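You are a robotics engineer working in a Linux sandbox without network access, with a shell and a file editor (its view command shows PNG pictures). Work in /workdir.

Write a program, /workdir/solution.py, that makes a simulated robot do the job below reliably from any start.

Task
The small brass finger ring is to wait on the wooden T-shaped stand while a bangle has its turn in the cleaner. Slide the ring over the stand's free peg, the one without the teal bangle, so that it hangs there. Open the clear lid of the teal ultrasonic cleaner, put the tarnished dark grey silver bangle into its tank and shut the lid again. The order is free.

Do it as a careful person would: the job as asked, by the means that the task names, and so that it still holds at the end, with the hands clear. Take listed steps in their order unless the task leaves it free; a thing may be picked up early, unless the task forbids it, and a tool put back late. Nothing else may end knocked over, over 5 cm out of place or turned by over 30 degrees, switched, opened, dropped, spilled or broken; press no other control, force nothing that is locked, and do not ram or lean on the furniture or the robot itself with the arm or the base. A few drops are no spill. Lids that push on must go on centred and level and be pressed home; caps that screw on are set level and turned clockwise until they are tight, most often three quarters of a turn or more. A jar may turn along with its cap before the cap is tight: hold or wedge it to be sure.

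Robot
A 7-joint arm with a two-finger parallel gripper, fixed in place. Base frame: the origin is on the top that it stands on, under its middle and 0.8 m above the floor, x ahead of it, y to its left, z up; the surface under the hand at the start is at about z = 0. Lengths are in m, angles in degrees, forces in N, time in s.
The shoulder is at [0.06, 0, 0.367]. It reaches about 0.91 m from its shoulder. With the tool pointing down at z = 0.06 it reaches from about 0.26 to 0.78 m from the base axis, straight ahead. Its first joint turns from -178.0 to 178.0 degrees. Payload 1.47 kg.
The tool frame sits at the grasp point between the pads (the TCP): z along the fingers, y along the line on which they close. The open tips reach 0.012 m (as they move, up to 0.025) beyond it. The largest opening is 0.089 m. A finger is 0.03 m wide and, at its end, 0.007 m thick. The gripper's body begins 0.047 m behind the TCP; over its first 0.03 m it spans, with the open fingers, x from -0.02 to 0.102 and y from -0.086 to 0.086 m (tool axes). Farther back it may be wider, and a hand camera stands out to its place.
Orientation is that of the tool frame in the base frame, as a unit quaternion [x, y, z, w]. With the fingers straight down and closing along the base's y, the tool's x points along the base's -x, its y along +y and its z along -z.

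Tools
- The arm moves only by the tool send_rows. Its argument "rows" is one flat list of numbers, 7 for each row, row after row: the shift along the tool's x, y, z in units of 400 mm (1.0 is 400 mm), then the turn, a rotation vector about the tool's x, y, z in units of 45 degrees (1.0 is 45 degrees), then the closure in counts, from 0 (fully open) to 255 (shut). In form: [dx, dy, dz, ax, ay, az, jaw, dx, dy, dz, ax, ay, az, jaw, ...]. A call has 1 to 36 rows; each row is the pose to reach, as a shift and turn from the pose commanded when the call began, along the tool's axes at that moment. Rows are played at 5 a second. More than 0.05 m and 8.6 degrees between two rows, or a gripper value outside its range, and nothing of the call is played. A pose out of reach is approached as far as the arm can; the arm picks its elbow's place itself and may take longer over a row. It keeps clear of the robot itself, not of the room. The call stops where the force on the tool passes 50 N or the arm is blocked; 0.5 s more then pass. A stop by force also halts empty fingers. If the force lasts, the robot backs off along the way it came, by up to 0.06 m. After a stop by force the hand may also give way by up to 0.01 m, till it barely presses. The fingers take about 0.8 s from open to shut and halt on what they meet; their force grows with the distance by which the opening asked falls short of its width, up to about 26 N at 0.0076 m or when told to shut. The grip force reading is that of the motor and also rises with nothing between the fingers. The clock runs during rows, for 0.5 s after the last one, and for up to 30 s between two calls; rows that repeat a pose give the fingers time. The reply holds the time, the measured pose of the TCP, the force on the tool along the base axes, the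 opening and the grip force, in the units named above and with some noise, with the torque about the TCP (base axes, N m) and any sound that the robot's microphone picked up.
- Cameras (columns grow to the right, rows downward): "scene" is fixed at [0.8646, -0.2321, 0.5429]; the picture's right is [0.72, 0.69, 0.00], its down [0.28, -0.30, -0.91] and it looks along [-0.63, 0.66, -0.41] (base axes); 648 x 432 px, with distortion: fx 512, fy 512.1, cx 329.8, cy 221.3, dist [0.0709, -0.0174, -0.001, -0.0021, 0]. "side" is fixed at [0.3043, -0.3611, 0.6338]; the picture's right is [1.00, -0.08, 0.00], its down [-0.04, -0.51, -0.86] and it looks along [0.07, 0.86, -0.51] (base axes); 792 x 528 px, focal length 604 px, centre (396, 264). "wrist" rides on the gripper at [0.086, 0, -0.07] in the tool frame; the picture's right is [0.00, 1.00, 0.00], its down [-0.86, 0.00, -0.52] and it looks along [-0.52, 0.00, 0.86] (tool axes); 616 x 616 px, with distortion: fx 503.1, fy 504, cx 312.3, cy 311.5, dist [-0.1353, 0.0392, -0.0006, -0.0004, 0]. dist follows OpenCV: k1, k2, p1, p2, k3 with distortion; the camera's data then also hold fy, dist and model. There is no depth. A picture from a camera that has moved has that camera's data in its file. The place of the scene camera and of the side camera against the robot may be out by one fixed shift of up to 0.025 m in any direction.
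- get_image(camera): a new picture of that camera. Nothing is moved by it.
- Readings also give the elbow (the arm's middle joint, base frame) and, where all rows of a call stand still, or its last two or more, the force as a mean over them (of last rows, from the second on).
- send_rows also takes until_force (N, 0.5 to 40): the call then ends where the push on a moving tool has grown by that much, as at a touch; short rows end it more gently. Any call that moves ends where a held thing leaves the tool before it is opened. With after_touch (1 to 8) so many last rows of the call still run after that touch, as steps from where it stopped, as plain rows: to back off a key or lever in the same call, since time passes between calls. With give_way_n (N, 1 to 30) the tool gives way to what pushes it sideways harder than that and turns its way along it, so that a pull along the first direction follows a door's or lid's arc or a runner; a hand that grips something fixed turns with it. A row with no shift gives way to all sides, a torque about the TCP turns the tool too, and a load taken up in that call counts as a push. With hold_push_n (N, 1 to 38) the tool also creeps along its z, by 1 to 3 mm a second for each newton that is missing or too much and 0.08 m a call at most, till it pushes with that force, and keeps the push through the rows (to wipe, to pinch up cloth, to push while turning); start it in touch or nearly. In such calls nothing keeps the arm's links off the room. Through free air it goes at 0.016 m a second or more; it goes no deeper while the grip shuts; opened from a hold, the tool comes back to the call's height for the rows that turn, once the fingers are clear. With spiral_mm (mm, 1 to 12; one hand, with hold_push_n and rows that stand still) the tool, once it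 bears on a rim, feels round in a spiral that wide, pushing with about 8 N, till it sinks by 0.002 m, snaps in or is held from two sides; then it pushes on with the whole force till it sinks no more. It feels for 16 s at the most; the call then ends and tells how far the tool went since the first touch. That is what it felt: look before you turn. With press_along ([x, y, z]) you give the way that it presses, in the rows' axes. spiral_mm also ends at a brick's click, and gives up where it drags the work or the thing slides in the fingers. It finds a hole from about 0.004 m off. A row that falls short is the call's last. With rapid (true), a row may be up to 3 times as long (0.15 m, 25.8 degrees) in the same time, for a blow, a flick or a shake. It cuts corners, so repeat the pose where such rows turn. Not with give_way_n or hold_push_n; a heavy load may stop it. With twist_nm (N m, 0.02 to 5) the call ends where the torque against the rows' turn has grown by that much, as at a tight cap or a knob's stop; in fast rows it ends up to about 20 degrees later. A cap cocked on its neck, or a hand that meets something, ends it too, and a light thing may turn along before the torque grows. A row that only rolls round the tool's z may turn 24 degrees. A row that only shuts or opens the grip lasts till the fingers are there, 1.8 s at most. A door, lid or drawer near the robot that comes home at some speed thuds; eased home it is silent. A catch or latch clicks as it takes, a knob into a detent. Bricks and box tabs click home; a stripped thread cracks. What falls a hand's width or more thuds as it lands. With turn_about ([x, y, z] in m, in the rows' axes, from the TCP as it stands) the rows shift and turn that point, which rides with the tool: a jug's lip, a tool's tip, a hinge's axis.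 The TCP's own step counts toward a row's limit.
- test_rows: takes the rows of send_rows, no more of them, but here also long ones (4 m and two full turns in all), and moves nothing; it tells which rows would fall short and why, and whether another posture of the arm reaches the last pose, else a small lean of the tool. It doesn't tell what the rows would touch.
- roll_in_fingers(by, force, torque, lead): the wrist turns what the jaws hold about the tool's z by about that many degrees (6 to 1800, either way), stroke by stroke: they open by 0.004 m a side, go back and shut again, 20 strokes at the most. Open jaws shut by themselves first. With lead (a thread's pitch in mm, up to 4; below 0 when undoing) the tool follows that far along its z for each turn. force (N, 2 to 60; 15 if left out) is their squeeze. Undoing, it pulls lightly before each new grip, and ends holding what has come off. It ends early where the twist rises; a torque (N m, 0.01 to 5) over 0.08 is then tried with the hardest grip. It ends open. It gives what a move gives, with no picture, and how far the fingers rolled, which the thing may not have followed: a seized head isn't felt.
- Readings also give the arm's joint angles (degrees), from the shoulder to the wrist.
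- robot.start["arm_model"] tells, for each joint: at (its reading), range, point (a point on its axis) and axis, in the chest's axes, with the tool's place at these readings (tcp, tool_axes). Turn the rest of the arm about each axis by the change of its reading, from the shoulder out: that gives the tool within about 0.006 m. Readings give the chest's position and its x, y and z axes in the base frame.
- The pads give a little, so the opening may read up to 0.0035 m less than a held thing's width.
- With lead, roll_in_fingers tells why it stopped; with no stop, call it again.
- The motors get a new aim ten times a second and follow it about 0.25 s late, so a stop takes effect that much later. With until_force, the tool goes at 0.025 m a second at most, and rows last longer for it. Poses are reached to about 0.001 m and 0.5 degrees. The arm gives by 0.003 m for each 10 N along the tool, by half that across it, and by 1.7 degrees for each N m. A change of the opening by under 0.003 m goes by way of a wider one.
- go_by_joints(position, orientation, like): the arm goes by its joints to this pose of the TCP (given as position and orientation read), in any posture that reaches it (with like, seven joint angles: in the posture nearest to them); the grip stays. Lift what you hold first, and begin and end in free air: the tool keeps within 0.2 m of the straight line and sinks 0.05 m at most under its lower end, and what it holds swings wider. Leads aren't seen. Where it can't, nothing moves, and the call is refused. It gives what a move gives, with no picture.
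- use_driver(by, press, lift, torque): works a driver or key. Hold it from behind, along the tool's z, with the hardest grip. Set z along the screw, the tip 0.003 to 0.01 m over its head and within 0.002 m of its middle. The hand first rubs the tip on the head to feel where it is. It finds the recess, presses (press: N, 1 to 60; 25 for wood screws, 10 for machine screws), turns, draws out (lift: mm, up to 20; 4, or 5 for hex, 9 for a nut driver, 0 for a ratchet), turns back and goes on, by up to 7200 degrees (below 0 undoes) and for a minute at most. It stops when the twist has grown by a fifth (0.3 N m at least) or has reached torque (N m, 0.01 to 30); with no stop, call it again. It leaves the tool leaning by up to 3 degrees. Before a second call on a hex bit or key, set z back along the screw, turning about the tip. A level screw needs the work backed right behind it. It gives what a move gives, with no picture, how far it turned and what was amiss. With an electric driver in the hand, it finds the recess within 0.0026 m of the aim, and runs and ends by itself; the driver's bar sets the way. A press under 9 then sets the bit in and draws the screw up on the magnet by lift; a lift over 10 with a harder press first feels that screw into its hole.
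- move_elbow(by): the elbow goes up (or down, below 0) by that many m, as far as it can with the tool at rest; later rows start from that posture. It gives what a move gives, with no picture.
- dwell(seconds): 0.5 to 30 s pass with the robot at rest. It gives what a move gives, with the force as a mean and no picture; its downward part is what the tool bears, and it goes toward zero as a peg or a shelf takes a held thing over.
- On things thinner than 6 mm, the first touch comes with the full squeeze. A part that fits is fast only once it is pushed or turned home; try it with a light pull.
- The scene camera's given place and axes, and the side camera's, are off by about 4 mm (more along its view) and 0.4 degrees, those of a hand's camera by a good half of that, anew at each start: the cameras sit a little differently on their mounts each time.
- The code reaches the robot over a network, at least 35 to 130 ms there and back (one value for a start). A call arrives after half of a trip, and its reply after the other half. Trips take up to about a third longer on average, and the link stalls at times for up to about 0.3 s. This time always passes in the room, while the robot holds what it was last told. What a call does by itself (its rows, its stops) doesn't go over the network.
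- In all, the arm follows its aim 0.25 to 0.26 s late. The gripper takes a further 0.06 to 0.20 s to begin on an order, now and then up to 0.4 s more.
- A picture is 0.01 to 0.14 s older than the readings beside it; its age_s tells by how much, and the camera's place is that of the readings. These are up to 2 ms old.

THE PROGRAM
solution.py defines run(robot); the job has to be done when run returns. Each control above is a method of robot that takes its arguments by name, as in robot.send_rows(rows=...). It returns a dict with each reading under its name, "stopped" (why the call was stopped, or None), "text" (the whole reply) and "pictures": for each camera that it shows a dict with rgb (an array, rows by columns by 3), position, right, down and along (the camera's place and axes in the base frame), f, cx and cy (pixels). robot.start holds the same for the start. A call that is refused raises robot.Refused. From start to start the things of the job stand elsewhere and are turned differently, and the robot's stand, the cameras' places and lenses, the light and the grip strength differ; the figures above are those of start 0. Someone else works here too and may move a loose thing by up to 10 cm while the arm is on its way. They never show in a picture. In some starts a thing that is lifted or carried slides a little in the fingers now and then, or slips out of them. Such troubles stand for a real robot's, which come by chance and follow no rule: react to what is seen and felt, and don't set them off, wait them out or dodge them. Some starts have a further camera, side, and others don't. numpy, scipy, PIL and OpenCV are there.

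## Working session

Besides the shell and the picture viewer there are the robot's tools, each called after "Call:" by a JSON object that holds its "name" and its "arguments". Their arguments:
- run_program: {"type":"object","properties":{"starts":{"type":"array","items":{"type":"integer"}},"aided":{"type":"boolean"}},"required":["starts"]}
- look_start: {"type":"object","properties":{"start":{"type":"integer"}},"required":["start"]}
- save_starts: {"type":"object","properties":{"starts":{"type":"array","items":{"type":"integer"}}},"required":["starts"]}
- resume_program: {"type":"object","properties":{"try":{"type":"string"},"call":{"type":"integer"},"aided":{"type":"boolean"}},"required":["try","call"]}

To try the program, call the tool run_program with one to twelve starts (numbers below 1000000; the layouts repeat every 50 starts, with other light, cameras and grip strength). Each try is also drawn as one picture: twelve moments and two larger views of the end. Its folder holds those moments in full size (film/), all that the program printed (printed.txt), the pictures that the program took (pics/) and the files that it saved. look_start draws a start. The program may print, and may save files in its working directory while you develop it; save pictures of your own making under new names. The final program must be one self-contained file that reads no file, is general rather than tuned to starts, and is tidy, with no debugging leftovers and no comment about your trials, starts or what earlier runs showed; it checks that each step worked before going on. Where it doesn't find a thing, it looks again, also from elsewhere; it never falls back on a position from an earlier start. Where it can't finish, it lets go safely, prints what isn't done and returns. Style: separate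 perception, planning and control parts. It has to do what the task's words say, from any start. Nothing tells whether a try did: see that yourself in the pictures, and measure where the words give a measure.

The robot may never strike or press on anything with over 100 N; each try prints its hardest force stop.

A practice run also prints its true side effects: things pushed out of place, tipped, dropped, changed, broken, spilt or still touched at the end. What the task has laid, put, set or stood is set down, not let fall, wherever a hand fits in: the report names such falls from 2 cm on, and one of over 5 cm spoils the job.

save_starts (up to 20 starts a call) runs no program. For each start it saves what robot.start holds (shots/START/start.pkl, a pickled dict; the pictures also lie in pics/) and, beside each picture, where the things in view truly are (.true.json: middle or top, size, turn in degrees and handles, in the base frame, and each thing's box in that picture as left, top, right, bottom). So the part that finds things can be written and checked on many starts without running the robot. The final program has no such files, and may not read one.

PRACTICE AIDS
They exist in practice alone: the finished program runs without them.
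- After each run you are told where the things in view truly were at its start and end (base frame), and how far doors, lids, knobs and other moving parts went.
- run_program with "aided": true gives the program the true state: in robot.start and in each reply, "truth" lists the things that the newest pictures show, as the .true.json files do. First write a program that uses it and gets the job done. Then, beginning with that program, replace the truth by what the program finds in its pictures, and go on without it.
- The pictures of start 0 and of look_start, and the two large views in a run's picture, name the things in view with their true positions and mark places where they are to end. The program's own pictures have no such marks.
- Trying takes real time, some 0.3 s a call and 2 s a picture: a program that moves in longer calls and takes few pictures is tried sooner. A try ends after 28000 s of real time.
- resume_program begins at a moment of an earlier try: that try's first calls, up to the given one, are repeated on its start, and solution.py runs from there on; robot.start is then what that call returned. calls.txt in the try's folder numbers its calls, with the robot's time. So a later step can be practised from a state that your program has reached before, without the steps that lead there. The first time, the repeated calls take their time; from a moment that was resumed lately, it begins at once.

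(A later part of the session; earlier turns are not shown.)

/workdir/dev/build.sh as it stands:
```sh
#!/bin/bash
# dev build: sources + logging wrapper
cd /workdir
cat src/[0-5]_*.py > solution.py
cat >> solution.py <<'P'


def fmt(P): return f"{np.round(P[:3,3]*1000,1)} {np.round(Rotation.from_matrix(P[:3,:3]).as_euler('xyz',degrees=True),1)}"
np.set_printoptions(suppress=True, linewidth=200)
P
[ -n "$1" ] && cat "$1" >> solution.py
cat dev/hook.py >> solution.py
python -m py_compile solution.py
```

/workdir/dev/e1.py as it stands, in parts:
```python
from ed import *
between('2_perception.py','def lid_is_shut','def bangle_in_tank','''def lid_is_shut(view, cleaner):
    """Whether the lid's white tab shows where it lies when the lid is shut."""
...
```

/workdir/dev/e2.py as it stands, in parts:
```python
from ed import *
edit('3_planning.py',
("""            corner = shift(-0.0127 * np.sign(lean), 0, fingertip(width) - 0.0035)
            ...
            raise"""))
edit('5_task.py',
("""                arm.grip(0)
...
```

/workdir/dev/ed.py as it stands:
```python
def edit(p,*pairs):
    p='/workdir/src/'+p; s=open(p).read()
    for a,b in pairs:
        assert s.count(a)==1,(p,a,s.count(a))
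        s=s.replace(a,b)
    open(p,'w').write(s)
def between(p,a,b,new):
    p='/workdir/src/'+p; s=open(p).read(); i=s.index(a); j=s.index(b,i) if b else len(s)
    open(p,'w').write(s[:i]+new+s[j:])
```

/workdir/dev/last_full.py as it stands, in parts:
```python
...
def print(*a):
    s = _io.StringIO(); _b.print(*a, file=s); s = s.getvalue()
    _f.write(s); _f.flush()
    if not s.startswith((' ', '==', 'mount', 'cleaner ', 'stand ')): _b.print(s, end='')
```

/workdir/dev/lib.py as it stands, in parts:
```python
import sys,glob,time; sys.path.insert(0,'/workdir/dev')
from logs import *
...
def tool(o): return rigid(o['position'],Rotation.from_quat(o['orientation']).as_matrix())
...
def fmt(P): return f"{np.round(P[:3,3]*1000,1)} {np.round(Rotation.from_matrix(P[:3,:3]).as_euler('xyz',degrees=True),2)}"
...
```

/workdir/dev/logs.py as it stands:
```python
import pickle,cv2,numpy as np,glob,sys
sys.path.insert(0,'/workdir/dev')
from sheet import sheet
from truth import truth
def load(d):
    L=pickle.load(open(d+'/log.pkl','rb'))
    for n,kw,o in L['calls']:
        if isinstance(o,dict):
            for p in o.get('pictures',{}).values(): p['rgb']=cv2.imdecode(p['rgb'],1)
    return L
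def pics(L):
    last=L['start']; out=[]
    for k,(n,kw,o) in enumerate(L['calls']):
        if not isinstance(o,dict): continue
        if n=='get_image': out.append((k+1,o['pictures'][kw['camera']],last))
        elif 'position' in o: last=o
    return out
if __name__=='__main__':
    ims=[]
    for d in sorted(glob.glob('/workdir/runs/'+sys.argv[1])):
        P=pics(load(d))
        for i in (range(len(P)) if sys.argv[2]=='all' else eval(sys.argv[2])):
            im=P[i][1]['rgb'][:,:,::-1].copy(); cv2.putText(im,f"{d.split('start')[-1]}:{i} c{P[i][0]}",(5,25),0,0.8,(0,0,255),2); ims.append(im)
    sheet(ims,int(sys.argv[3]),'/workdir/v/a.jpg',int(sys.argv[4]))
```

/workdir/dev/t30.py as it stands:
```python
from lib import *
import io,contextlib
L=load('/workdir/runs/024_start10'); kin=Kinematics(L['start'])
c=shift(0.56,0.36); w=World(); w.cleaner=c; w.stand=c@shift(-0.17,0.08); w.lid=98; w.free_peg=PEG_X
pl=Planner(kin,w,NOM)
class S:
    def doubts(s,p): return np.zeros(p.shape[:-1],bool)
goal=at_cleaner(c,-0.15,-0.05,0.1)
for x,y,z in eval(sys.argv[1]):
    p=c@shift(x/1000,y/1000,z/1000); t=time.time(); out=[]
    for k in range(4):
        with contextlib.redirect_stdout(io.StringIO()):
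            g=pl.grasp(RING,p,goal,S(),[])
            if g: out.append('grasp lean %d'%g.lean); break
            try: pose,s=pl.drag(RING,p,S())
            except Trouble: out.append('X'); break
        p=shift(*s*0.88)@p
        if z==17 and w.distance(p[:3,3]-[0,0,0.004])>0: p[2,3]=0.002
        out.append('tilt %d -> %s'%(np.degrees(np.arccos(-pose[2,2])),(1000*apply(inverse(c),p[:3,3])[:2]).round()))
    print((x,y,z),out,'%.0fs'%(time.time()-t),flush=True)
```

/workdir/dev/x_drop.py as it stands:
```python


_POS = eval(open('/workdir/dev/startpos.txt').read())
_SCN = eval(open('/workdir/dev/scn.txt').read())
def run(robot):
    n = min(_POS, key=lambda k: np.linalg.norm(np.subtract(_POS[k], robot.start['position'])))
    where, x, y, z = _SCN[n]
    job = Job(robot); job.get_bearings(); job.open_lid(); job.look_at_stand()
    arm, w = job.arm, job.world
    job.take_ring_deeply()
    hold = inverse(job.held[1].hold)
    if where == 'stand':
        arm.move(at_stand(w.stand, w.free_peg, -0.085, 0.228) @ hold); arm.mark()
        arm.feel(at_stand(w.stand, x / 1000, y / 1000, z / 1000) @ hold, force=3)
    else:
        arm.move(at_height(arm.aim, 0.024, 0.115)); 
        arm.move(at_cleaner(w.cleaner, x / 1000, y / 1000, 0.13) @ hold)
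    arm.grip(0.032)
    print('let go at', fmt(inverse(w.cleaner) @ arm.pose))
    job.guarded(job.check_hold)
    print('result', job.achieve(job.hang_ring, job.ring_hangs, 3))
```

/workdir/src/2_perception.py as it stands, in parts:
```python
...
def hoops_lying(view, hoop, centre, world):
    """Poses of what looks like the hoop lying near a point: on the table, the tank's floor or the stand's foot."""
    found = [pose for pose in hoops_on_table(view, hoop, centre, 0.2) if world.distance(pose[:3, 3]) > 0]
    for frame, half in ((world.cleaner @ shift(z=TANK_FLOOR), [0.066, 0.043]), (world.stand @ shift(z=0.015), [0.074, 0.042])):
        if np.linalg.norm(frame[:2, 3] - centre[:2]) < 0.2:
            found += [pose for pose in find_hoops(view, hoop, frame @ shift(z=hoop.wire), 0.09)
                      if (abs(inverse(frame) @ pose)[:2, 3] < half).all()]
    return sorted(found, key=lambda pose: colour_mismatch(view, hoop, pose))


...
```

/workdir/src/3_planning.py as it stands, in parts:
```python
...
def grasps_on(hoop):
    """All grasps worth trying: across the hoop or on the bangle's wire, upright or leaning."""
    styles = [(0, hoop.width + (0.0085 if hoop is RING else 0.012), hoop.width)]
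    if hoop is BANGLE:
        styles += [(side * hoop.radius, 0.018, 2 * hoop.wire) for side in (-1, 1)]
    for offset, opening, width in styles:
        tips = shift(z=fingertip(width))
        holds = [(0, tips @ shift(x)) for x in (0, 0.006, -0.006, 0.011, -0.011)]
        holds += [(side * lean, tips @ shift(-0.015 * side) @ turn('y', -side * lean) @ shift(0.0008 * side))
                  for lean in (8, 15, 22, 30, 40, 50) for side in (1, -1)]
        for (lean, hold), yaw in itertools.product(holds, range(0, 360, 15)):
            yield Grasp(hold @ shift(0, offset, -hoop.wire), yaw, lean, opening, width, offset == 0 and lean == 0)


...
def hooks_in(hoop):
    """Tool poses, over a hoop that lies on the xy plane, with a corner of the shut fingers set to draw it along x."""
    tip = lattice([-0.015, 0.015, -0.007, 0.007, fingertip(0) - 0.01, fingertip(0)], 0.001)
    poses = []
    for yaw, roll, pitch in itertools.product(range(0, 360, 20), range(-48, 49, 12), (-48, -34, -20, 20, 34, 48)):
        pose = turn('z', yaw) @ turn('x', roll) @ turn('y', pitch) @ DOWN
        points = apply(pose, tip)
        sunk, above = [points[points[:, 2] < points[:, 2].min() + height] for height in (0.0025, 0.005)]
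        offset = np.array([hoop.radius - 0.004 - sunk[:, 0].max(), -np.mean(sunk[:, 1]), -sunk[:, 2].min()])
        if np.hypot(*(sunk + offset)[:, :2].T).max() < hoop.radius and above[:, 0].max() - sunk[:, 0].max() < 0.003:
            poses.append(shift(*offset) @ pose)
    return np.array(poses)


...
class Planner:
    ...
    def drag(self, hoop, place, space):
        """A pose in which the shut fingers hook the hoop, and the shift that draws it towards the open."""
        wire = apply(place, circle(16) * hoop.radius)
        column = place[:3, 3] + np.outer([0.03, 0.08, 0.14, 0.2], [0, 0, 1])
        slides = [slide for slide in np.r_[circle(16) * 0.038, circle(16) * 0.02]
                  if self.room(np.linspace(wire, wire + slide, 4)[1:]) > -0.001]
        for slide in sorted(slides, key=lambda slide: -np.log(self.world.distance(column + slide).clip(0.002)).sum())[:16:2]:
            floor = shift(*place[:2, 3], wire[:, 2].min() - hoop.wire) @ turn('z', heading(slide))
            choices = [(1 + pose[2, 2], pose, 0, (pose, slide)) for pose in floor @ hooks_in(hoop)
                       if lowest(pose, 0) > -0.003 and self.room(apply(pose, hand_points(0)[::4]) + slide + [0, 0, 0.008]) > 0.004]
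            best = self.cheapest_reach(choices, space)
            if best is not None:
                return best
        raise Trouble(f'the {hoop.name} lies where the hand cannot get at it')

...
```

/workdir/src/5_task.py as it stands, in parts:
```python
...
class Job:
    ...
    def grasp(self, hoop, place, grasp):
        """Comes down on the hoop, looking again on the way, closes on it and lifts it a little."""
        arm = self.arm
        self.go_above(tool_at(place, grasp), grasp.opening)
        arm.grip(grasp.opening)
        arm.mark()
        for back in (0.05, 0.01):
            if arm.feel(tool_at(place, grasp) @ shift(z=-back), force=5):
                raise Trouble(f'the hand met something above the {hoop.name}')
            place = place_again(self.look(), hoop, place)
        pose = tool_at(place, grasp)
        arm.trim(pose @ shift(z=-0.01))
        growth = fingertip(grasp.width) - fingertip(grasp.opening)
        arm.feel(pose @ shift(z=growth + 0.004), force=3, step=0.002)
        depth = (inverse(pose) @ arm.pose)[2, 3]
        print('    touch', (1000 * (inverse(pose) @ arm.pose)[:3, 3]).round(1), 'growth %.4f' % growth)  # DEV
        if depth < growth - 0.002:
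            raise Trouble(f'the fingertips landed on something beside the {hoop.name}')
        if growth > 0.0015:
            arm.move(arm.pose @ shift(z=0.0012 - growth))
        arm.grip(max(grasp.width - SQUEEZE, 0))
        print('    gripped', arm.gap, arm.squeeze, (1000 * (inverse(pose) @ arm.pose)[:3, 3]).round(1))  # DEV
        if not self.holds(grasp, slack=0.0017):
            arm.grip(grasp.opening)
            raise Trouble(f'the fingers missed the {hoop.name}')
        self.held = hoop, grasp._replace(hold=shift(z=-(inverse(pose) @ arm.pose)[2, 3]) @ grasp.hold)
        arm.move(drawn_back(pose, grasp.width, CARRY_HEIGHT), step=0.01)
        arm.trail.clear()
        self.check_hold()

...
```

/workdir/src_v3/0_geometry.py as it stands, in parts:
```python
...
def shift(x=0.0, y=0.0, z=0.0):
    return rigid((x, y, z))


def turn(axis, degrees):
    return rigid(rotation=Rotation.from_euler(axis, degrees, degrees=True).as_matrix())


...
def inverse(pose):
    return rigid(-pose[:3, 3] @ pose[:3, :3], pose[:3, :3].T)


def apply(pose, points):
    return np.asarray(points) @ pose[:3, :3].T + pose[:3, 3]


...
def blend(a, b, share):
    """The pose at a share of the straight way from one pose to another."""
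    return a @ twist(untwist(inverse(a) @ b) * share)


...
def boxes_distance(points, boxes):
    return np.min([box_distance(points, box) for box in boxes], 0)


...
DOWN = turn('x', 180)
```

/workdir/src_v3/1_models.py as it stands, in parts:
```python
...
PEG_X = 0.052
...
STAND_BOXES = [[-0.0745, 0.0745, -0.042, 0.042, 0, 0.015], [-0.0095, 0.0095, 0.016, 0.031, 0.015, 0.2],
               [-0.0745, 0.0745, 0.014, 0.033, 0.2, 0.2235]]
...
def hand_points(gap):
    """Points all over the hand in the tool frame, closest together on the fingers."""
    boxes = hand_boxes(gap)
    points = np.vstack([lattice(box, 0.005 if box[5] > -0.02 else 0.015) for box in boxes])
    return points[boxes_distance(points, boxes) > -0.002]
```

Call:
{"name": "run_program", "arguments": {"starts": [3,8,9,11]}}

```text
start 3: the program ran to its end; ended at 387 s after 191 calls; force stops 0; side effects: none; picture: runs/027_start3/film.png
truly, at the start (base frame, m): grimy brass ring middle [0.575, 0.049, 0.002], turned 104.0 degrees; right peg of the stand top [0.397, 0.43, 0.215], turned 0.0 degrees; cleaner's lid middle [0.51, 0.358, 0.095], turned to -0.0 degrees (shut 0.0, open 100.0); grimy silver bangle middle [0.502, -0.023, 0.002], turned -99.0 degrees; cleaner's tank top [0.51, 0.36, 0.035], turned 0.0 degrees; enamelled bangle middle [0.293, 0.444, 0.191], turned 0.0 degrees; display stand middle [0.343, 0.44, 0.114], turned 0.0 degrees; amber resin bead middle [0.194, 0.436, 0.012], turned 0.0 degrees; whole cowrie shell middle [0.209, 0.403, 0.005], turned -89.0 degrees; ground-open cowrie shell middle [0.202, 0.383, 0.006], turned -30.0 degrees; ground-open cowrie shell middle [0.191, 0.404, 0.005], turned -96.0 degrees; pliers handle middle [0.166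, 0.447, 0.01], turned to -0.0 degrees (shut 0.0, open 26.0); spiral bead middle [0.161, 0.394, 0.006], turned -3.0 degrees; spiral bead earring middle [0.149, 0.392, 0.006], turned 0.0 degrees; head pin middle [0.181, 0.391, 0.001], turned 0.0 degrees; small wooden bead middle [0.194, 0.354, 0.003], turned -8.0 degrees
truly, at the end (base frame, m): grimy brass ring middle [0.397, 0.428, 0.208], turned -177.0 degrees; right peg of the stand top [0.397, 0.43, 0.215], turned 0.0 degrees; cleaner's lid middle [0.51, 0.433, 0.161], turned to 97.8 degrees (shut 0.0, open 100.0); grimy silver bangle middle [0.502, -0.023, 0.002], turned -99.0 degrees; enamelled bangle middle [0.293, 0.444, 0.191], turned 0.0 degrees; display stand middle [0.343, 0.44, 0.114], turned 0.0 degrees; cleaner's time key middle [0.47, 0.28, 0.035], slid to -0.0 (shut 0.0, open 0.002); small glass bead middle [0.266, 0.332, 0.002], turned -21.0 degrees; small glass bead middle [0.256, 0.353, 0.002], turned -83.0 degrees; ear wire middle [0.245, 0.304, 0.001], turned -127.0 degrees; jump ring middle [0.245, 0.33, 0.0], turned 137.0 degrees; ultrasonic cleaner middle [0.51, 0.341, 0.046], turned 0.0 degrees; small wooden bead middle [0.245, 0.392, 0.002], turned -152.0 degrees; beaded ball middle [0.204, 0.26, 0.011], turned 32.0 degrees; ear wire middle [0.209, 0.326, 0.001], turned 0.0 degrees; earring hook middle [0.206, 0.307, 0.002], turned to -0.0 degrees (shut -100.0, open 100.0)
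truly, parts that move: cleaner's lid turns from 0 (shut) to 100 (open) degrees: -0 at the start, -0 to 97.8 on the way, 97.8 at the end; pliers handle turns from 0 (shut) to 26 (open) degrees: -0 at the start, -0 to -0 on the way, -0 at the end; cleaner's time key slides from 0 (shut) to 2 (open) mm: -0 at the start, -0 to -0 on the way, -0 at the end; cleaner's start key slides from 0 (shut) to 2 (open) mm: -0 at the start, -0 to -0 on the way, -0 at the end; UV lamp's start key slides from 0 (shut) to 2 (open) mm: -0 at the start, -0 to -0 on the way, -0 at the end; UV lamp's drawer slides from 0 (shut) to 85 (open) mm: 0 at the start, 0 to 0 on the way, 0 at the end; earring hook turns from -100 (shut) to 100 (open) degrees: -0 at the start, -0 to -0 on the way, -0 at the end; polisher's switch turns from -10 (shut) to 10 (open) degrees: -10 at the start, -10 to -10 on the way, -10 at the end
let go at [-100.9  -15.4  140.1] [180.   0. -90.]
check_hold: the ring slipped out of the fingers
result True

start 8: the program ran to its end; ended at 258 s after 141 calls; force stops 0; side effects: none; picture: runs/027_start8/film.png
truly, at the start (base frame, m): grimy brass ring middle [0.439, 0.167, 0.002], turned 11.0 degrees; right peg of the stand top [0.397, 0.43, 0.215], turned 0.0 degrees; cleaner's lid middle [0.51, 0.358, 0.095], turned to -0.0 degrees (shut 0.0, open 100.0); grimy silver bangle middle [0.589, 0.096, 0.002], turned 92.0 degrees; cleaner's tank top [0.51, 0.36, 0.035], turned 0.0 degrees; enamelled bangle middle [0.293, 0.444, 0.191], turned 0.0 degrees; abalone shell middle [0.104, 0.457, 0.008], turned 0.0 degrees; engraved barrel bead middle [0.114, 0.356, 0.006], turned -65.0 degrees; spiral bead earring middle [0.149, 0.392, 0.006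], turned 0.0 degrees; wire hoop middle [0.072, 0.412, 0.004], turned 62.0 degrees; brooch needle middle [0.12, 0.383, 0.002], turned to -0.0 degrees (shut 0.0, open 120.0); wire hoop middle [0.073, 0.413, 0.003], turned 80.0 degrees; brooch needle middle [0.13, 0.408, 0.002], turned to -0.0 degrees (shut 0.0, open 120.0); spiral bead middle [0.161, 0.394, 0.006], turned -3.0 degrees; wire hoop middle [0.072, 0.411, 0.002], turned 65.0 degrees; pliers handle middle [0.166, 0.447, 0.01], turned to -0.0 degrees (shut 0.0, open 26.0)
truly, at the end (base frame, m): grimy brass ring middle [0.387, 0.455, 0.019], turned -31.0 degrees; right peg of the stand top [0.397, 0.43, 0.215], turned 0.0 degrees; cleaner's lid middle [0.51, 0.432, 0.161], turned to 97.1 degrees (shut 0.0, open 100.0); grimy silver bangle middle [0.589, 0.096, 0.002], turned 92.0 degrees; cleaner's tank top [0.51, 0.36, 0.035], turned 0.0 degrees; enamelled bangle middle [0.293, 0.444, 0.191], turned 0.0 degrees; display stand middle [0.343, 0.44, 0.114], turned 0.0 degrees; cleaner's time key middle [0.47, 0.28, 0.035], slid to -0.0 (shut 0.0, open 0.002); small glass bead middle [0.266, 0.332, 0.002], turned -21.0 degrees; small glass bead middle [0.256, 0.353, 0.002], turned -83.0 degrees; jump ring middle [0.245, 0.33, 0.0], turned 137.0 degrees; ultrasonic cleaner middle [0.51, 0.341, 0.046], turned 0.0 degrees; small wooden bead middle [0.245, 0.392, 0.002], turned -152.0 degrees; beaded ball middle [0.204, 0.26, 0.011], turned 32.0 degrees; ear wire middle [0.209, 0.326, 0.001], turned 0.0 degrees; earring hook middle [0.206, 0.307, 0.002], turned to -0.0 degrees (shut -100.0, open 100.0)
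truly, parts that move: cleaner's lid turns from 0 (shut) to 100 (open) degrees: -0 at the start, -0 to 97.1 on the way, 97.1 at the end; brooch needle turns from 0 (shut) to 120 (open) degrees: -0 at the start, -0 to -0 on the way, -0 at the end; brooch needle turns from 0 (shut) to 120 (open) degrees: -0 at the start, -0 to -0 on the way, -0 at the end; pliers handle turns from 0 (shut) to 26 (open) degrees: -0 at the start, -0 to -0 on the way, -0 at the end; cleaner's time key slides from 0 (shut) to 2 (open) mm: -0 at the start, -0 to -0 on the way, -0 at the end; cleaner's start key slides from 0 (shut) to 2 (open) mm: -0 at the start, -0 to -0 on the way, -0 at the end; earring hook turns from -100 (shut) to 100 (open) degrees: -0 at the start, -0 to -0 on the way, -0 at the end; UV lamp's start key slides from 0 (shut) to 2 (open) mm: -0 at the start, -0 to -0 on the way, -0 at the end
let go at [-112.8   21.   223.7] [175.7  70.1 -94.2]
check_hold: the ring slipped out of the fingers
hang_ring: the ring lies where the hand cannot get at it
hang_ring: the ring lies where the hand cannot get at it
hang_ring: the ring lies where the hand cannot get at it
result False

start 9: the program ran to its end; ended at 427 s after 221 calls; force stops 0; side effects: none; picture: runs/027_start9/film.png
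truly, at the start (base frame, m): grimy brass ring middle [0.726, 0.233, 0.002], turned 82.0 degrees; right peg of the stand top [0.497, 0.43, 0.215], turned 0.0 degrees; cleaner's lid middle [0.61, 0.358, 0.095], turned to -0.0 degrees (shut 0.0, open 100.0); grimy silver bangle middle [0.682, 0.13, 0.002], turned -161.0 degrees; cleaner's tank top [0.61, 0.36, 0.035], turned 0.0 degrees; ear wire middle [0.461, 0.125, 0.001], turned 64.0 degrees; findings dish middle [0.39, 0.16, 0.014], turned 0.0 degrees
truly, at the end (base frame, m): grimy brass ring middle [0.472, 0.388, 0.019], turned 78.0 degrees; right peg of the stand top [0.502, 0.391, 0.215], turned -18.0 degrees; cleaner's lid middle [0.61, 0.358, 0.095], turned to -0.0 degrees (shut 0.0, open 100.0); grimy silver bangle middle [0.682, 0.13, 0.002], turned -161.0 degrees; cleaner's tank top [0.61, 0.36, 0.035], turned 0.0 degrees; enamelled bangle middle [0.408, 0.438, 0.19], turned -12.0 degrees; display stand middle [0.453, 0.417, 0.114], turned -18.0 degrees; small glass bead middle [0.366, 0.332, 0.002], turned -21.0 degrees; small glass bead middle [0.356, 0.353, 0.002], turned -83.0 degrees; cleaner's time key middle [0.57, 0.28, 0.035], slid to -0.0 (shut 0.0, open 0.002); jump ring middle [0.345, 0.33, 0.0], turned 137.0 degrees; beaded ball middle [0.304, 0.26, 0.011], turned 32.0 degrees; ear wire middle [0.309, 0.326, 0.001], turned 0.0 degrees; findings dish middle [0.39, 0.16, 0.014], turned 0.0 degrees; small wooden bead middle [0.345, 0.392, 0.002], turned -152.0 degrees; frosted round bead middle [0.281, 0.276, 0.007], turned 0.0 degrees
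truly, parts that move: cleaner's lid turns from 0 (shut) to 100 (open) degrees: -0 at the start, -0 to 98.8 on the way, -0 at the end; cleaner's time key slides from 0 (shut) to 2 (open) mm: -0 at the start, -0 to -0 on the way, -0 at the end; threaded glass bead turns from -152 (shut) to 168 (open) degrees: -0 at the start, -0 to -0 on the way, -0 at the end; earring hook turns from -100 (shut) to 100 (open) degrees: -0 at the start, -0 to -0 on the way, -0 at the end; cleaner's start key slides from 0 (shut) to 2 (open) mm: -0 at the start, -0 to -0 on the way, -0 at the end; UV lamp's start key slides from 0 (shut) to 2 (open) mm: -0 at the start, -0 to -0 on the way, -0 at the end; UV lamp's drawer slides from 0 (shut) to 85 (open) mm: 0 at the start, 0 to 0 on the way, 0 at the end; polisher's switch turns from -10 (shut) to 10 (open) degrees: -10 at the start, -10 to -10 on the way, -10 at the end
let go at [-135.6   45.9  189.6] [176.   69.7 -93.5]
check_hold: the ring slipped out of the fingers
hang_ring: the fingertips landed on something beside the ring
hang_ring: the fingertips landed on something beside the ring
hang_ring: the fingertips landed on something beside the ring
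result False

start 11: the program ran to its end; ended at 293 s after 157 calls; force stops 0; side effects: none; picture: runs/027_start11/film.png
truly, at the start (base frame, m): grimy brass ring middle [0.604, 0.231, 0.002], turned -176.0 degrees; right peg of the stand top [0.497, 0.43, 0.215], turned 0.0 degrees; cleaner's lid middle [0.61, 0.358, 0.095], turned to -0.0 degrees (shut 0.0, open 100.0); grimy silver bangle middle [0.452, 0.26, 0.002], turned 110.0 degrees; enamelled bangle middle [0.393, 0.444, 0.191], turned 0.0 degrees
truly, at the end (base frame, m): grimy brass ring middle [0.497, 0.427, 0.208], turned 3.0 degrees; right peg of the stand top [0.498, 0.43, 0.215], turned 0.0 degrees; cleaner's lid middle [0.61, 0.434, 0.16], turned to 98.6 degrees (shut 0.0, open 100.0); grimy silver bangle middle [0.452, 0.26, 0.002], turned 110.0 degrees; enamelled bangle middle [0.393, 0.444, 0.191], turned 0.0 degrees; display stand middle [0.443, 0.44, 0.114], turned 0.0 degrees; cleaner's time key middle [0.57, 0.28, 0.035], slid to -0.0 (shut 0.0, open 0.002); small glass bead middle [0.366, 0.332, 0.002], turned -21.0 degrees; small glass bead middle [0.356, 0.353, 0.002], turned -83.0 degrees; ear wire middle [0.345, 0.304, 0.001], turned -127.0 degrees; jump ring middle [0.345, 0.33, 0.0], turned 137.0 degrees; ultrasonic cleaner middle [0.61, 0.341, 0.046], turned 0.0 degrees; small wooden bead middle [0.345, 0.392, 0.002], turned -152.0 degrees; beaded ball middle [0.304, 0.26, 0.011], turned 32.0 degrees; ear wire middle [0.309, 0.326, 0.001], turned 0.0 degrees; earring hook middle [0.306, 0.307, 0.002], turned to -0.0 degrees (shut -100.0, open 100.0)
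truly, parts that move: cleaner's lid turns from 0 (shut) to 100 (open) degrees: -0 at the start, -0 to 98.6 on the way, 98.6 at the end; pliers handle turns from 0 (shut) to 26 (open) degrees: -0 at the start, -0 to -0 on the way, -0 at the end; threaded glass bead turns from -152 (shut) to 168 (open) degrees: -0 at the start, -0 to -0 on the way, -0 at the end; earring hook turns from -100 (shut) to 100 (open) degrees: -0 at the start, -0 to -0 on the way, -0 at the end; cleaner's time key slides from 0 (shut) to 2 (open) mm: -0 at the start, -0 to -0 on the way, -0 at the end; cleaner's start key slides from 0 (shut) to 2 (open) mm: -0 at the start, -0 to -0 on the way, -0 at the end; UV lamp's start key slides from 0 (shut) to 2 (open) mm: -0 at the start, -0 to -0 on the way, -0 at the end; UV lamp's drawer slides from 0 (shut) to 85 (open) mm: 0 at the start, 0 to 0 on the way, 0 at the end
let go at [-87.1 -20.3 138.8] [179.9   0.1 -90.1]
check_hold: the ring slipped out of the fingers
result True
```

```bash
cd /workdir && sed -n '/let go/,$p' runs/027_start9/dev.txt | grep -v "trim\|teal\|hanging" | cut -c1-150 | head -60; echo; sed -n '/let go/,$p' runs/027_start3/dev.txt | grep  "reach\|touch\|gripped\|low\|:" | cut -c1-150;  echo; sed -n '/let go/,$p' runs/027_start11/dev.txt | grep  "reach\|touch\|gripped\|low\|:" | cut -c1-150
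```

```text
let go at [-135.6   45.9  189.6] [176.   69.7 -93.5]
check_hold: the ring slipped out of the fingers
== hang_ring
    travel [447.1 311.1 260.8] [-175.4  -69.8   85.8] [  15.   10.    1.  136.   91.   65. -142.] legs 4
  stand [442.1 438.3   0.5] [0.  1.  2.6] support 0.08 465
    travel [341.6 279.6 416.5] [179.9 -40.1  45.1] [ 45. -44.  -0. 156.   0.  28.  -0.] legs 3
    ring [0.4995 0.4047 0.002 ] strength 0.36 support 1.00 96 [0.126 0.078] mismatch 0.13
    ring [0.1734 0.2425 0.002 ] strength 0.29 support 0.35 96 [0.01  0.002] mismatch 1.54
    travel [443.8 101.3 416.5] [179.9 -40.1  15.1] [ 15. -44.  -0. 156.   0.  28.  -0.] legs 1
    ring [0.4961 0.4111 0.002 ] strength 0.40 support 0.97 96 [0.109 0.065] mismatch 0.15
    bangle [0.6798 0.13   0.002 ] strength 0.39 support 0.98 96 [0.02  0.007] mismatch 0.21
cleaner 0.78 [0.8, 0.57] 346
stand 0.94 0.9 393
    travel [417.2 293.2 258.8] [-175.5  -70.3   67.9] [  21.   -2.    1.  152.  115.   54. -150.] legs 3
  stand [451.8 419.3   1. ] [ -0.    1.4 -17.8] support 0.93 465
    travel [477.3 315.2 248.3] [180.    3.9 -87.9] [ 36.  13.  -1. 114.   4.  50. 121.] legs 5
    ring [0.4978 0.4121 0.002 ] strength 0.57 support 0.72 96 [0.138 0.07 ] mismatch 0.21
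    ring [0.4973 0.4038 0.0169] strength 0.58 support 0.65 96 [0.13  0.064] mismatch 0.15
    travel [500.5 454.6 292.1] [180.  -13.1  87.8] [ 42.  26.   1.  90.  11.  54. -50.] legs 4
    ring [0.4978 0.412  0.002 ] strength 0.56 support 0.71 96 [0.138 0.07 ] mismatch 0.21
    ring [0.4973 0.4038 0.0169] strength 0.58 support 0.65 96 [0.13  0.064] mismatch 0.15
    ring [0.4961 0.3958 0.002 ] strength 0.41 support 0.88 96 [0.139 0.081] mismatch 0.27
    ring [0.4964 0.4008 0.0169] strength 0.40 support 0.86 96 [0.139 0.081] mismatch 0.26
    reach None cost inf
    reach ('[491.2 392.9  42.6] [-146.4  -42.8    9.4]', array([-0.032, -0.021,  0.   ])) cost 15.90
    travel [394.9 260.9 168.8] [-146.4  -42.8    9.4] [  35.    2.   -1.  154.  147.   30. -133.] legs 4
    drag touch [0.4 0.  1.8]
    travel [439.9 356.6 294.4] [179.9 -31.1  43.5] [ 43.  -3.  -0. 140.   0.  12.  -0.] legs 3
    ring [0.4713 0.3877 0.002 ] strength 0.48 support 0.81 96 [0.135 0.078] mismatch 0.20
    ring [0.3163 0.5004 0.002 ] strength 0.27 support 0.12 96 [-0.014 -0.163] mismatch 3.31
    ring [0.3876 0.4735 0.0199] strength 0.64 support 0.17 96 [ 0.017 -0.067] mismatch 2.09
    ring [0.4712 0.3875 0.0174] strength 0.48 support 0.80 96 [0.134 0.077] mismatch 0.19
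    travel [467.5 304.3 200.2] [180.    3.9 -91.6] [ 36.  15.  -1. 120.   5.  42. 124.] legs 5
    ring [0.4713 0.3877 0.002 ] strength 0.48 support 0.81 96 [0.135 0.078] mismatch 0.20
    ring [0.3876 0.4735 0.0199] strength 0.64 support 0.17 96 [ 0.017 -0.067] mismatch 2.09
    ring [0.4712 0.3875 0.0174] strength 0.48 support 0.80 96 [0.134 0.077] mismatch 0.19
    ring [0.4725 0.3996 0.002 ] strength 0.57 support 0.58 96 [0.133 0.076] mismatch 0.18
    ring [0.4723 0.3898 0.0174] strength 0.58 support 0.59 96 [0.126 0.066] mismatch 0.09
    reach (255, -50, 0.0325, 0.024, False) cost 22.17
    travel [378.  235.7 185.7] [ 178.    49.6 -124.3] [ 31.  -6.   0. 158. 131.  27.  29.] legs 3
    ring [0.4738 0.3908 0.0173] strength 0.30 support 0.42 96 [0.137 0.091] mismatch 0.33
    touch [-0.5 -0.2 -1.9] growth 0.0004
hang_ring: the fingertips landed on something beside the ring
    travel [418.1 293.7 261. ] [-176.   -69.9   68.5] [  21.   -3.    1.  152.  115.   53. -149.] legs 3
  stand [451.1 418.7   1.1] [  0.    1.3 -17.5] support 0.94 467
    travel [417.7 292.8 261. ] [-176.1  -70.    68.8] [  21.   -3.    1.  152.  114.   54. -149.] legs 1
  stand [450.4 418.1   0.9] [ -0.2   1.4 -17.5] support 0.94 465
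    travel [445.4 361.4 294.9] [179.9 -31.1  43.4] [ 43.  -2.  -0. 138.   0.  13.  -0.] legs 3
    ring [0.4711 0.3878 0.002 ] strength 0.45 support 0.79 96 [0.133 0.079] mismatch 0.19
    ring [0.5244 0.429  0.0369] strength 0.26 support 0.04 96 [0.038 0.039] mismatch 1.03
    ring [0.4712 0.3878 0.0172] strength 0.44 support 0.79 96 [0.132 0.078] mismatch 0.17
    ring [0.3818 0.4705 0.0197] strength 0.26 support 0.21 96 [ 0.004 -0.09 ] mismatch 2.42
    travel [467.6 304.6 200. ] [180.    3.9 -91.6] [ 36.  15.  -1. 120.   5.  42. 124.] legs 5
    ring [0.4711 0.3878 0.002 ] strength 0.45 support 0.79 96 [0.133 0.079] mismatch 0.19
    ring [0.313  0.4926 0.002 ] strength 0.28 support 0.19 96 [-0.012 -0.137] mismatch 3.02
    ring [0.5244 0.429  0.0369] strength 0.26 support 0.04 96 [0.038 0.039] mismatch 1.03
    ring [0.4712 0.3878 0.0172] strength 0.44 support 0.79 96 [0.132 0.078] mismatch 0.17
    ring [0.3818 0.4705 0.0197] strength 0.26 support 0.21 96 [ 0.004 -0.09 ] mismatch 2.42
    ring [0.4727 0.3998 0.002 ] strength 0.58 support 0.60 96 [0.135 0.075] mismatch 0.19
    ring [0.4725 0.3901 0.0172] strength 0.58 support 0.61 96 [0.128 0.065] mismatch 0.12

check_hold: the ring slipped out of the fingers
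    reach None cost inf
    reach ('[392.9 345.5  23.9] [-130.2   13.2  -73.6]', array([-0.037, -0.007,  0.   ])) cost 1.65
    drag touch [ 0.3  0.4 -0.2]
    reach None cost inf
    reach ('[388.6 348.6  26.8] [-142.3   16.1  -96.7]', array([-0.037, -0.007,  0.   ])) cost 0.99
    drag touch [ 0.1 -0.  -0.9]
    reach (195, 0, 0.0325, 0.024, True) cost 1.57
    touch [ 0.5 -0.2  0.3] growth 0.0004
    gripped 0.0239 9.7 [ 0.3 -0.2 -0.1]
      low 0 (0.1, 0.9) 4 room 0.014 doubt 1
      low 0 (0, 0.5) 4 room 0.014 doubt 0
      low 0 (0.5, 1) 4 room 0.014 doubt 1
      low -360.0 (0.1, 0.9) 15 room -0.022 doubt 3
      low -360.0 (0, 0.5) 15 room -0.021 doubt 1
      low -360.0 (0.5, 1) 15 room -0.015 doubt 1
    rim touch [ 0.6 -0.4  0.1] 0.0239 10.5

check_hold: the ring slipped out of the fingers
    reach None cost inf
    reach ('[489.3 361.7  26.8] [-142.3   16.1  -94.2]', array([-0.032, -0.021,  0.   ])) cost 1.14
    drag touch [ 0.2 -0.8 -1.4]
    reach (225, 0, 0.0325, 0.024, True) cost 1.42
    touch [ 0.1 -0.   0.2] growth 0.0004
    gripped 0.0241 12.0 [-0.  -0.1 -0.3]
      low 0 (0.1, 0.9) 3 room 0.014 doubt 0
    rim touch [-0.5  0.4 -0.1] 0.0241 12.3
```

View /workdir/runs/027_start9/film.png

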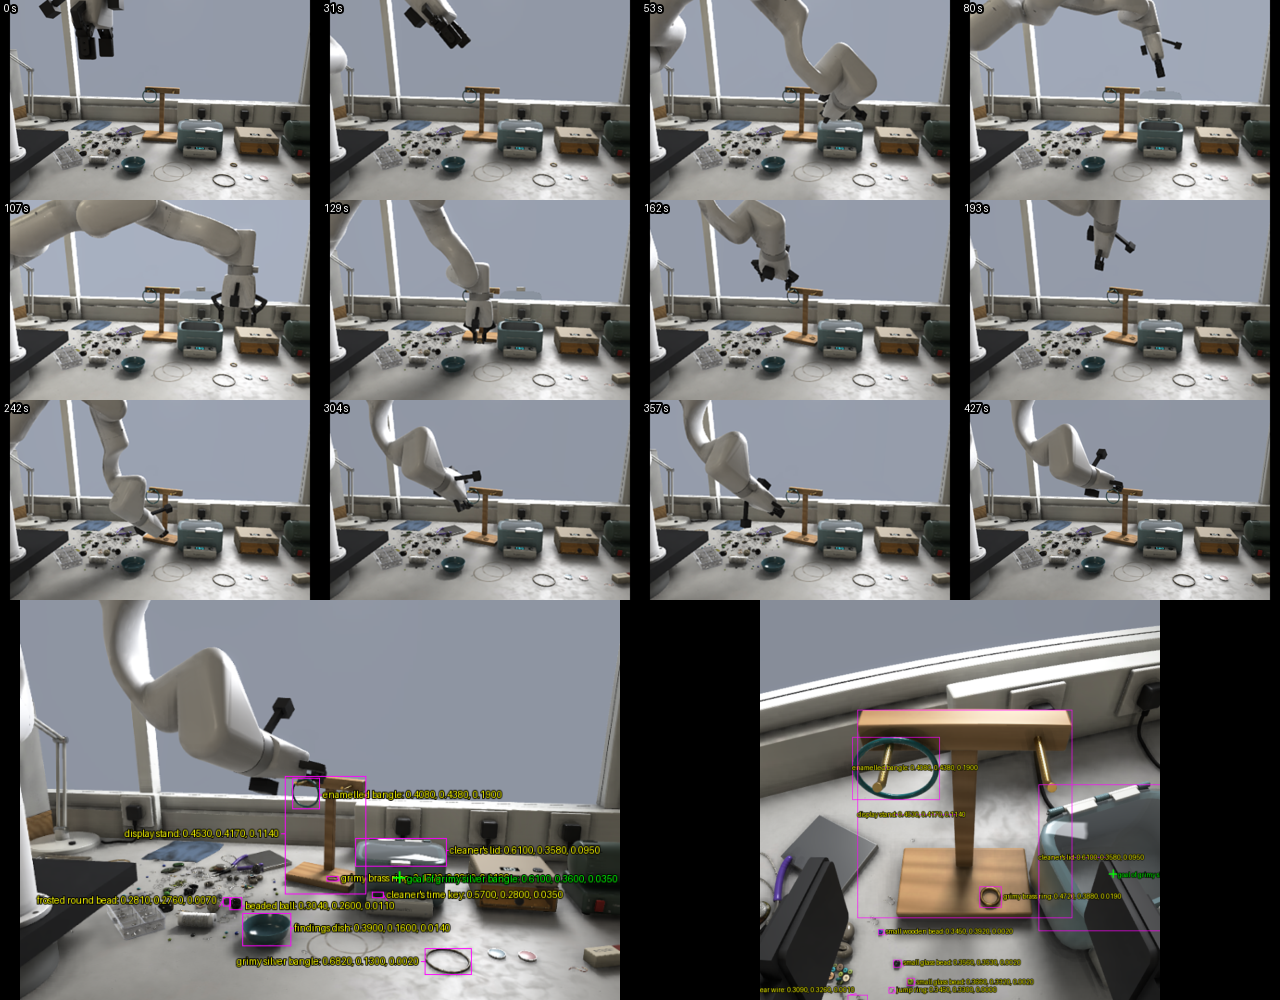

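```bash
cd /workdir && cat > /tmp/e.py <<'E'
import sys; sys.path.insert(0,'/workdir/dev')
from ed import *
between('3_planning.py','    poses = []\n    for yaw, roll, pitch','    return np.array(poses)','''    poses = []
    for yaw, roll, pitch, side in itertools.product(range(0, 360, 30), range(-48, 49, 12), (12, 22, 35, 48, 62), (1, -1)):
        pose = turn('z', yaw) @ turn('x', roll) @ turn('y', side * pitch) @ DOWN
        points = apply(pose, tip)
        x, y, z = points[points[:, 2] < points[:, 2].min() + 0.0025].T
        offset = np.array([hoop.radius - 0.004 - x.max(), -y.mean(), -z.min()])
        if np.hypot(x + offset[0], y + offset[1]).max() < hoop.radius:
            poses.append(shift(*offset) @ pose)
''')
edit('3_planning.py',("(1 + pose[2, 2], pose, 0, (pose, slide))","(abs(pose[2, 2] + 0.8), pose, 0, (pose, slide))"),("(8, 15, 22, 30, 40, 50)","(8, 15, 22, 30, 40, 50, 58)"))
edit('5_task.py',('''        depth = (inverse(pose) @ arm.pose)[2, 3]
''',''),("        if depth < growth - 0.002:\n","        if (arm.pose - pose @ shift(z=growth))[2, 3] > 0.0026:\n"))
edit('2_perception.py',("world.stand @ shift(z=0.015)","world.stand @ shift(z=0.016)"))
E
python /tmp/e.py
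cd dev; sed -i 's/w.lid=98/w.lid=float(sys.argv[2])/' t30.py;  timeout 570 python t30.py "[(-123,95,17),(-110,70,17),(-140,105,17),(-105,40,2),(-45,-10,37),(-35,-22,37),(-55,0,37)]" 98 > /tmp/a.txt & cd /workdir/dev; timeout 570 python t30.py "[(-123,95,17),(-110,70,17),(-140,105,17),(-110,110,17),(-120,140,2),(-60,90,2)]" 0 > /tmp/b.txt; wait; cat /tmp/a.txt /tmp/b.txt
python - <<'E'
import sys; sys.path.insert(0,'/workdir/dev')
from lib import *
L=load('/workdir/runs/027_start9')
for k,(n,kw,o) in list(enumerate(L['calls']))[68:84]:
    if n!='get_image': print(k+1,n,fmt(tool(o)),o['wrist_force'],o['finger_gap'],(o['stopped'] or '')[:50])
E
```

```text
(-123, 95, 17) ['tilt 51 -> [-151.   76.]', 'grasp lean 58'] 18s
(-110, 70, 17) ['tilt 56 -> [-143.   63.]', 'grasp lean 58'] 8s
(-140, 105, 17) ['tilt 62 -> [-147.   72.]', 'tilt 37 -> [-153.   39.]', 'grasp lean -30'] 19s
(-105, 40, 2) ['X'] 4s
(-45, -10, 37) ['tilt 16 -> [-28.  -7.]', 'tilt 16 -> [-10. -10.]', 'grasp lean 0'] 13s
(-35, -22, 37) ['tilt 26 -> [-7. -3.]', 'grasp lean 0'] 10s
(-55, 0, 37) ['X'] 22s
(-123, 95, 17) ['tilt 48 -> [-142.   67.]', 'grasp lean 58'] 14s
(-110, 70, 17) ['tilt 41 -> [-138.   51.]', 'grasp lean -40'] 11s
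(-140, 105, 17) ['tilt 57 -> [-147.   72.]', 'tilt 37 -> [-153.   39.]', 'grasp lean -30'] 22s
(-110, 110, 17) ['X'] 30s
(-120, 140, 2) ['X'] 23s
(-60, 90, 2) ['X'] 23s
69 send_rows [532.  339.2 105.1] [-179.92   -0.24  -89.84] [-0.6, -0.2, -0.5] 0.0239 
70 send_rows [532.7 340.2 131.1] [-179.92   -0.24  -89.84] [0.4, 0.5, 0.3] 0.0239 
71 send_rows [497.5 347.1 232.9] [176.05  69.74 -93.55] [-0.1, 0.5, 0.3] 0.0239 
72 send_rows [474.6 406.6 189.5] [175.87  69.67 -93.67] [-0.5, -0.1, -0.5] 0.0234 
73 send_rows [474.4 406.7 189.4] [176.05  69.74 -93.55] [-0.8, 0.1, 0.2] 0.0317 
74 send_rows [496.9 346.6 232. ] [176.05  69.74 -93.55] [-0.1, -0.2, 0.1] 0.0317 
75 send_rows [496.9 346.8 231.9] [175.87  69.67 -93.67] [-0.5, 0.1, 0.2] 0.0889 
76 go_by_joints [475.7 336.7 216.9] [-121.86   43.65  -20.62] [0.3, -0.4, 0.4] 0.0889 
77 go_by_joints [462.4 326.2 218.4] [-113.47    3.03    1.44] [0.3, -0.4, -0.8] 0.0889 
78 go_by_joints [453.9 317.5 233.6] [-119.84  -38.08   21.48] [0.1, 0.1, -0.4] 0.0889 
79 go_by_joints [447.6 310.9 261.3] [-176.08  -69.86   86.38] [-0.2, -0.4, 0.3] 0.0889 
80 dwell [447.6 311.  261.1] [-175.7   -69.85   86.11] [0.6, -0.9, -0.3] 0.0889 
82 go_by_joints [371.6 293.4 276.4] [-157.82  -40.02   70.16] [1.1, 0.2, -0.3] 0.0889 
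83 go_by_joints [356.1 270.1 324.7] [-171.56  -26.29   60.4 ] [-0.5, 0.0, 0.0] 0.0889 
84 go_by_joints [341.8 279.9 416.9] [179.76 -40.13  45.57] [0.3, 0.3, 0.1] 0.0889 
```

```bash
cd /workdir && python - <<'E'
import sys; sys.path.insert(0,'/workdir/dev')
from lib import *
L=load('/workdir/runs/027_start9'); C=L['calls']; st=shift(0.4435,0.44)
pegs=[[x-0.003,x+0.003,-0.039,0.014,0.209,0.219] for x in (-PEG_X,PEG_X)]
for k in range(71,79):
    a,b=tool(C[k-1][2]),tool(C[k][2]); g=round(C[k][2]['finger_gap'],3)
    print(k+1,'%.4f'%min(boxes_distance(apply(inverse(st)@blend(a,b,s),hand_points(g)),STAND_BOXES+pegs).min() for s in np.linspace(0,1,20)))
E
echo "{3:('cleaner',-50,-8,0), 8:('stand',52,-50,220), 9:('stand',52,-60,222), 11:('stand',52,-44,222)}" > dev/scn.txt; dev/build.sh dev/x_drop.py
```

```text
72 -0.0027
73 0.0002
74 -0.0024
75 0.0593
76 0.0462
77 0.0462
78 0.0585
79 0.0733
```

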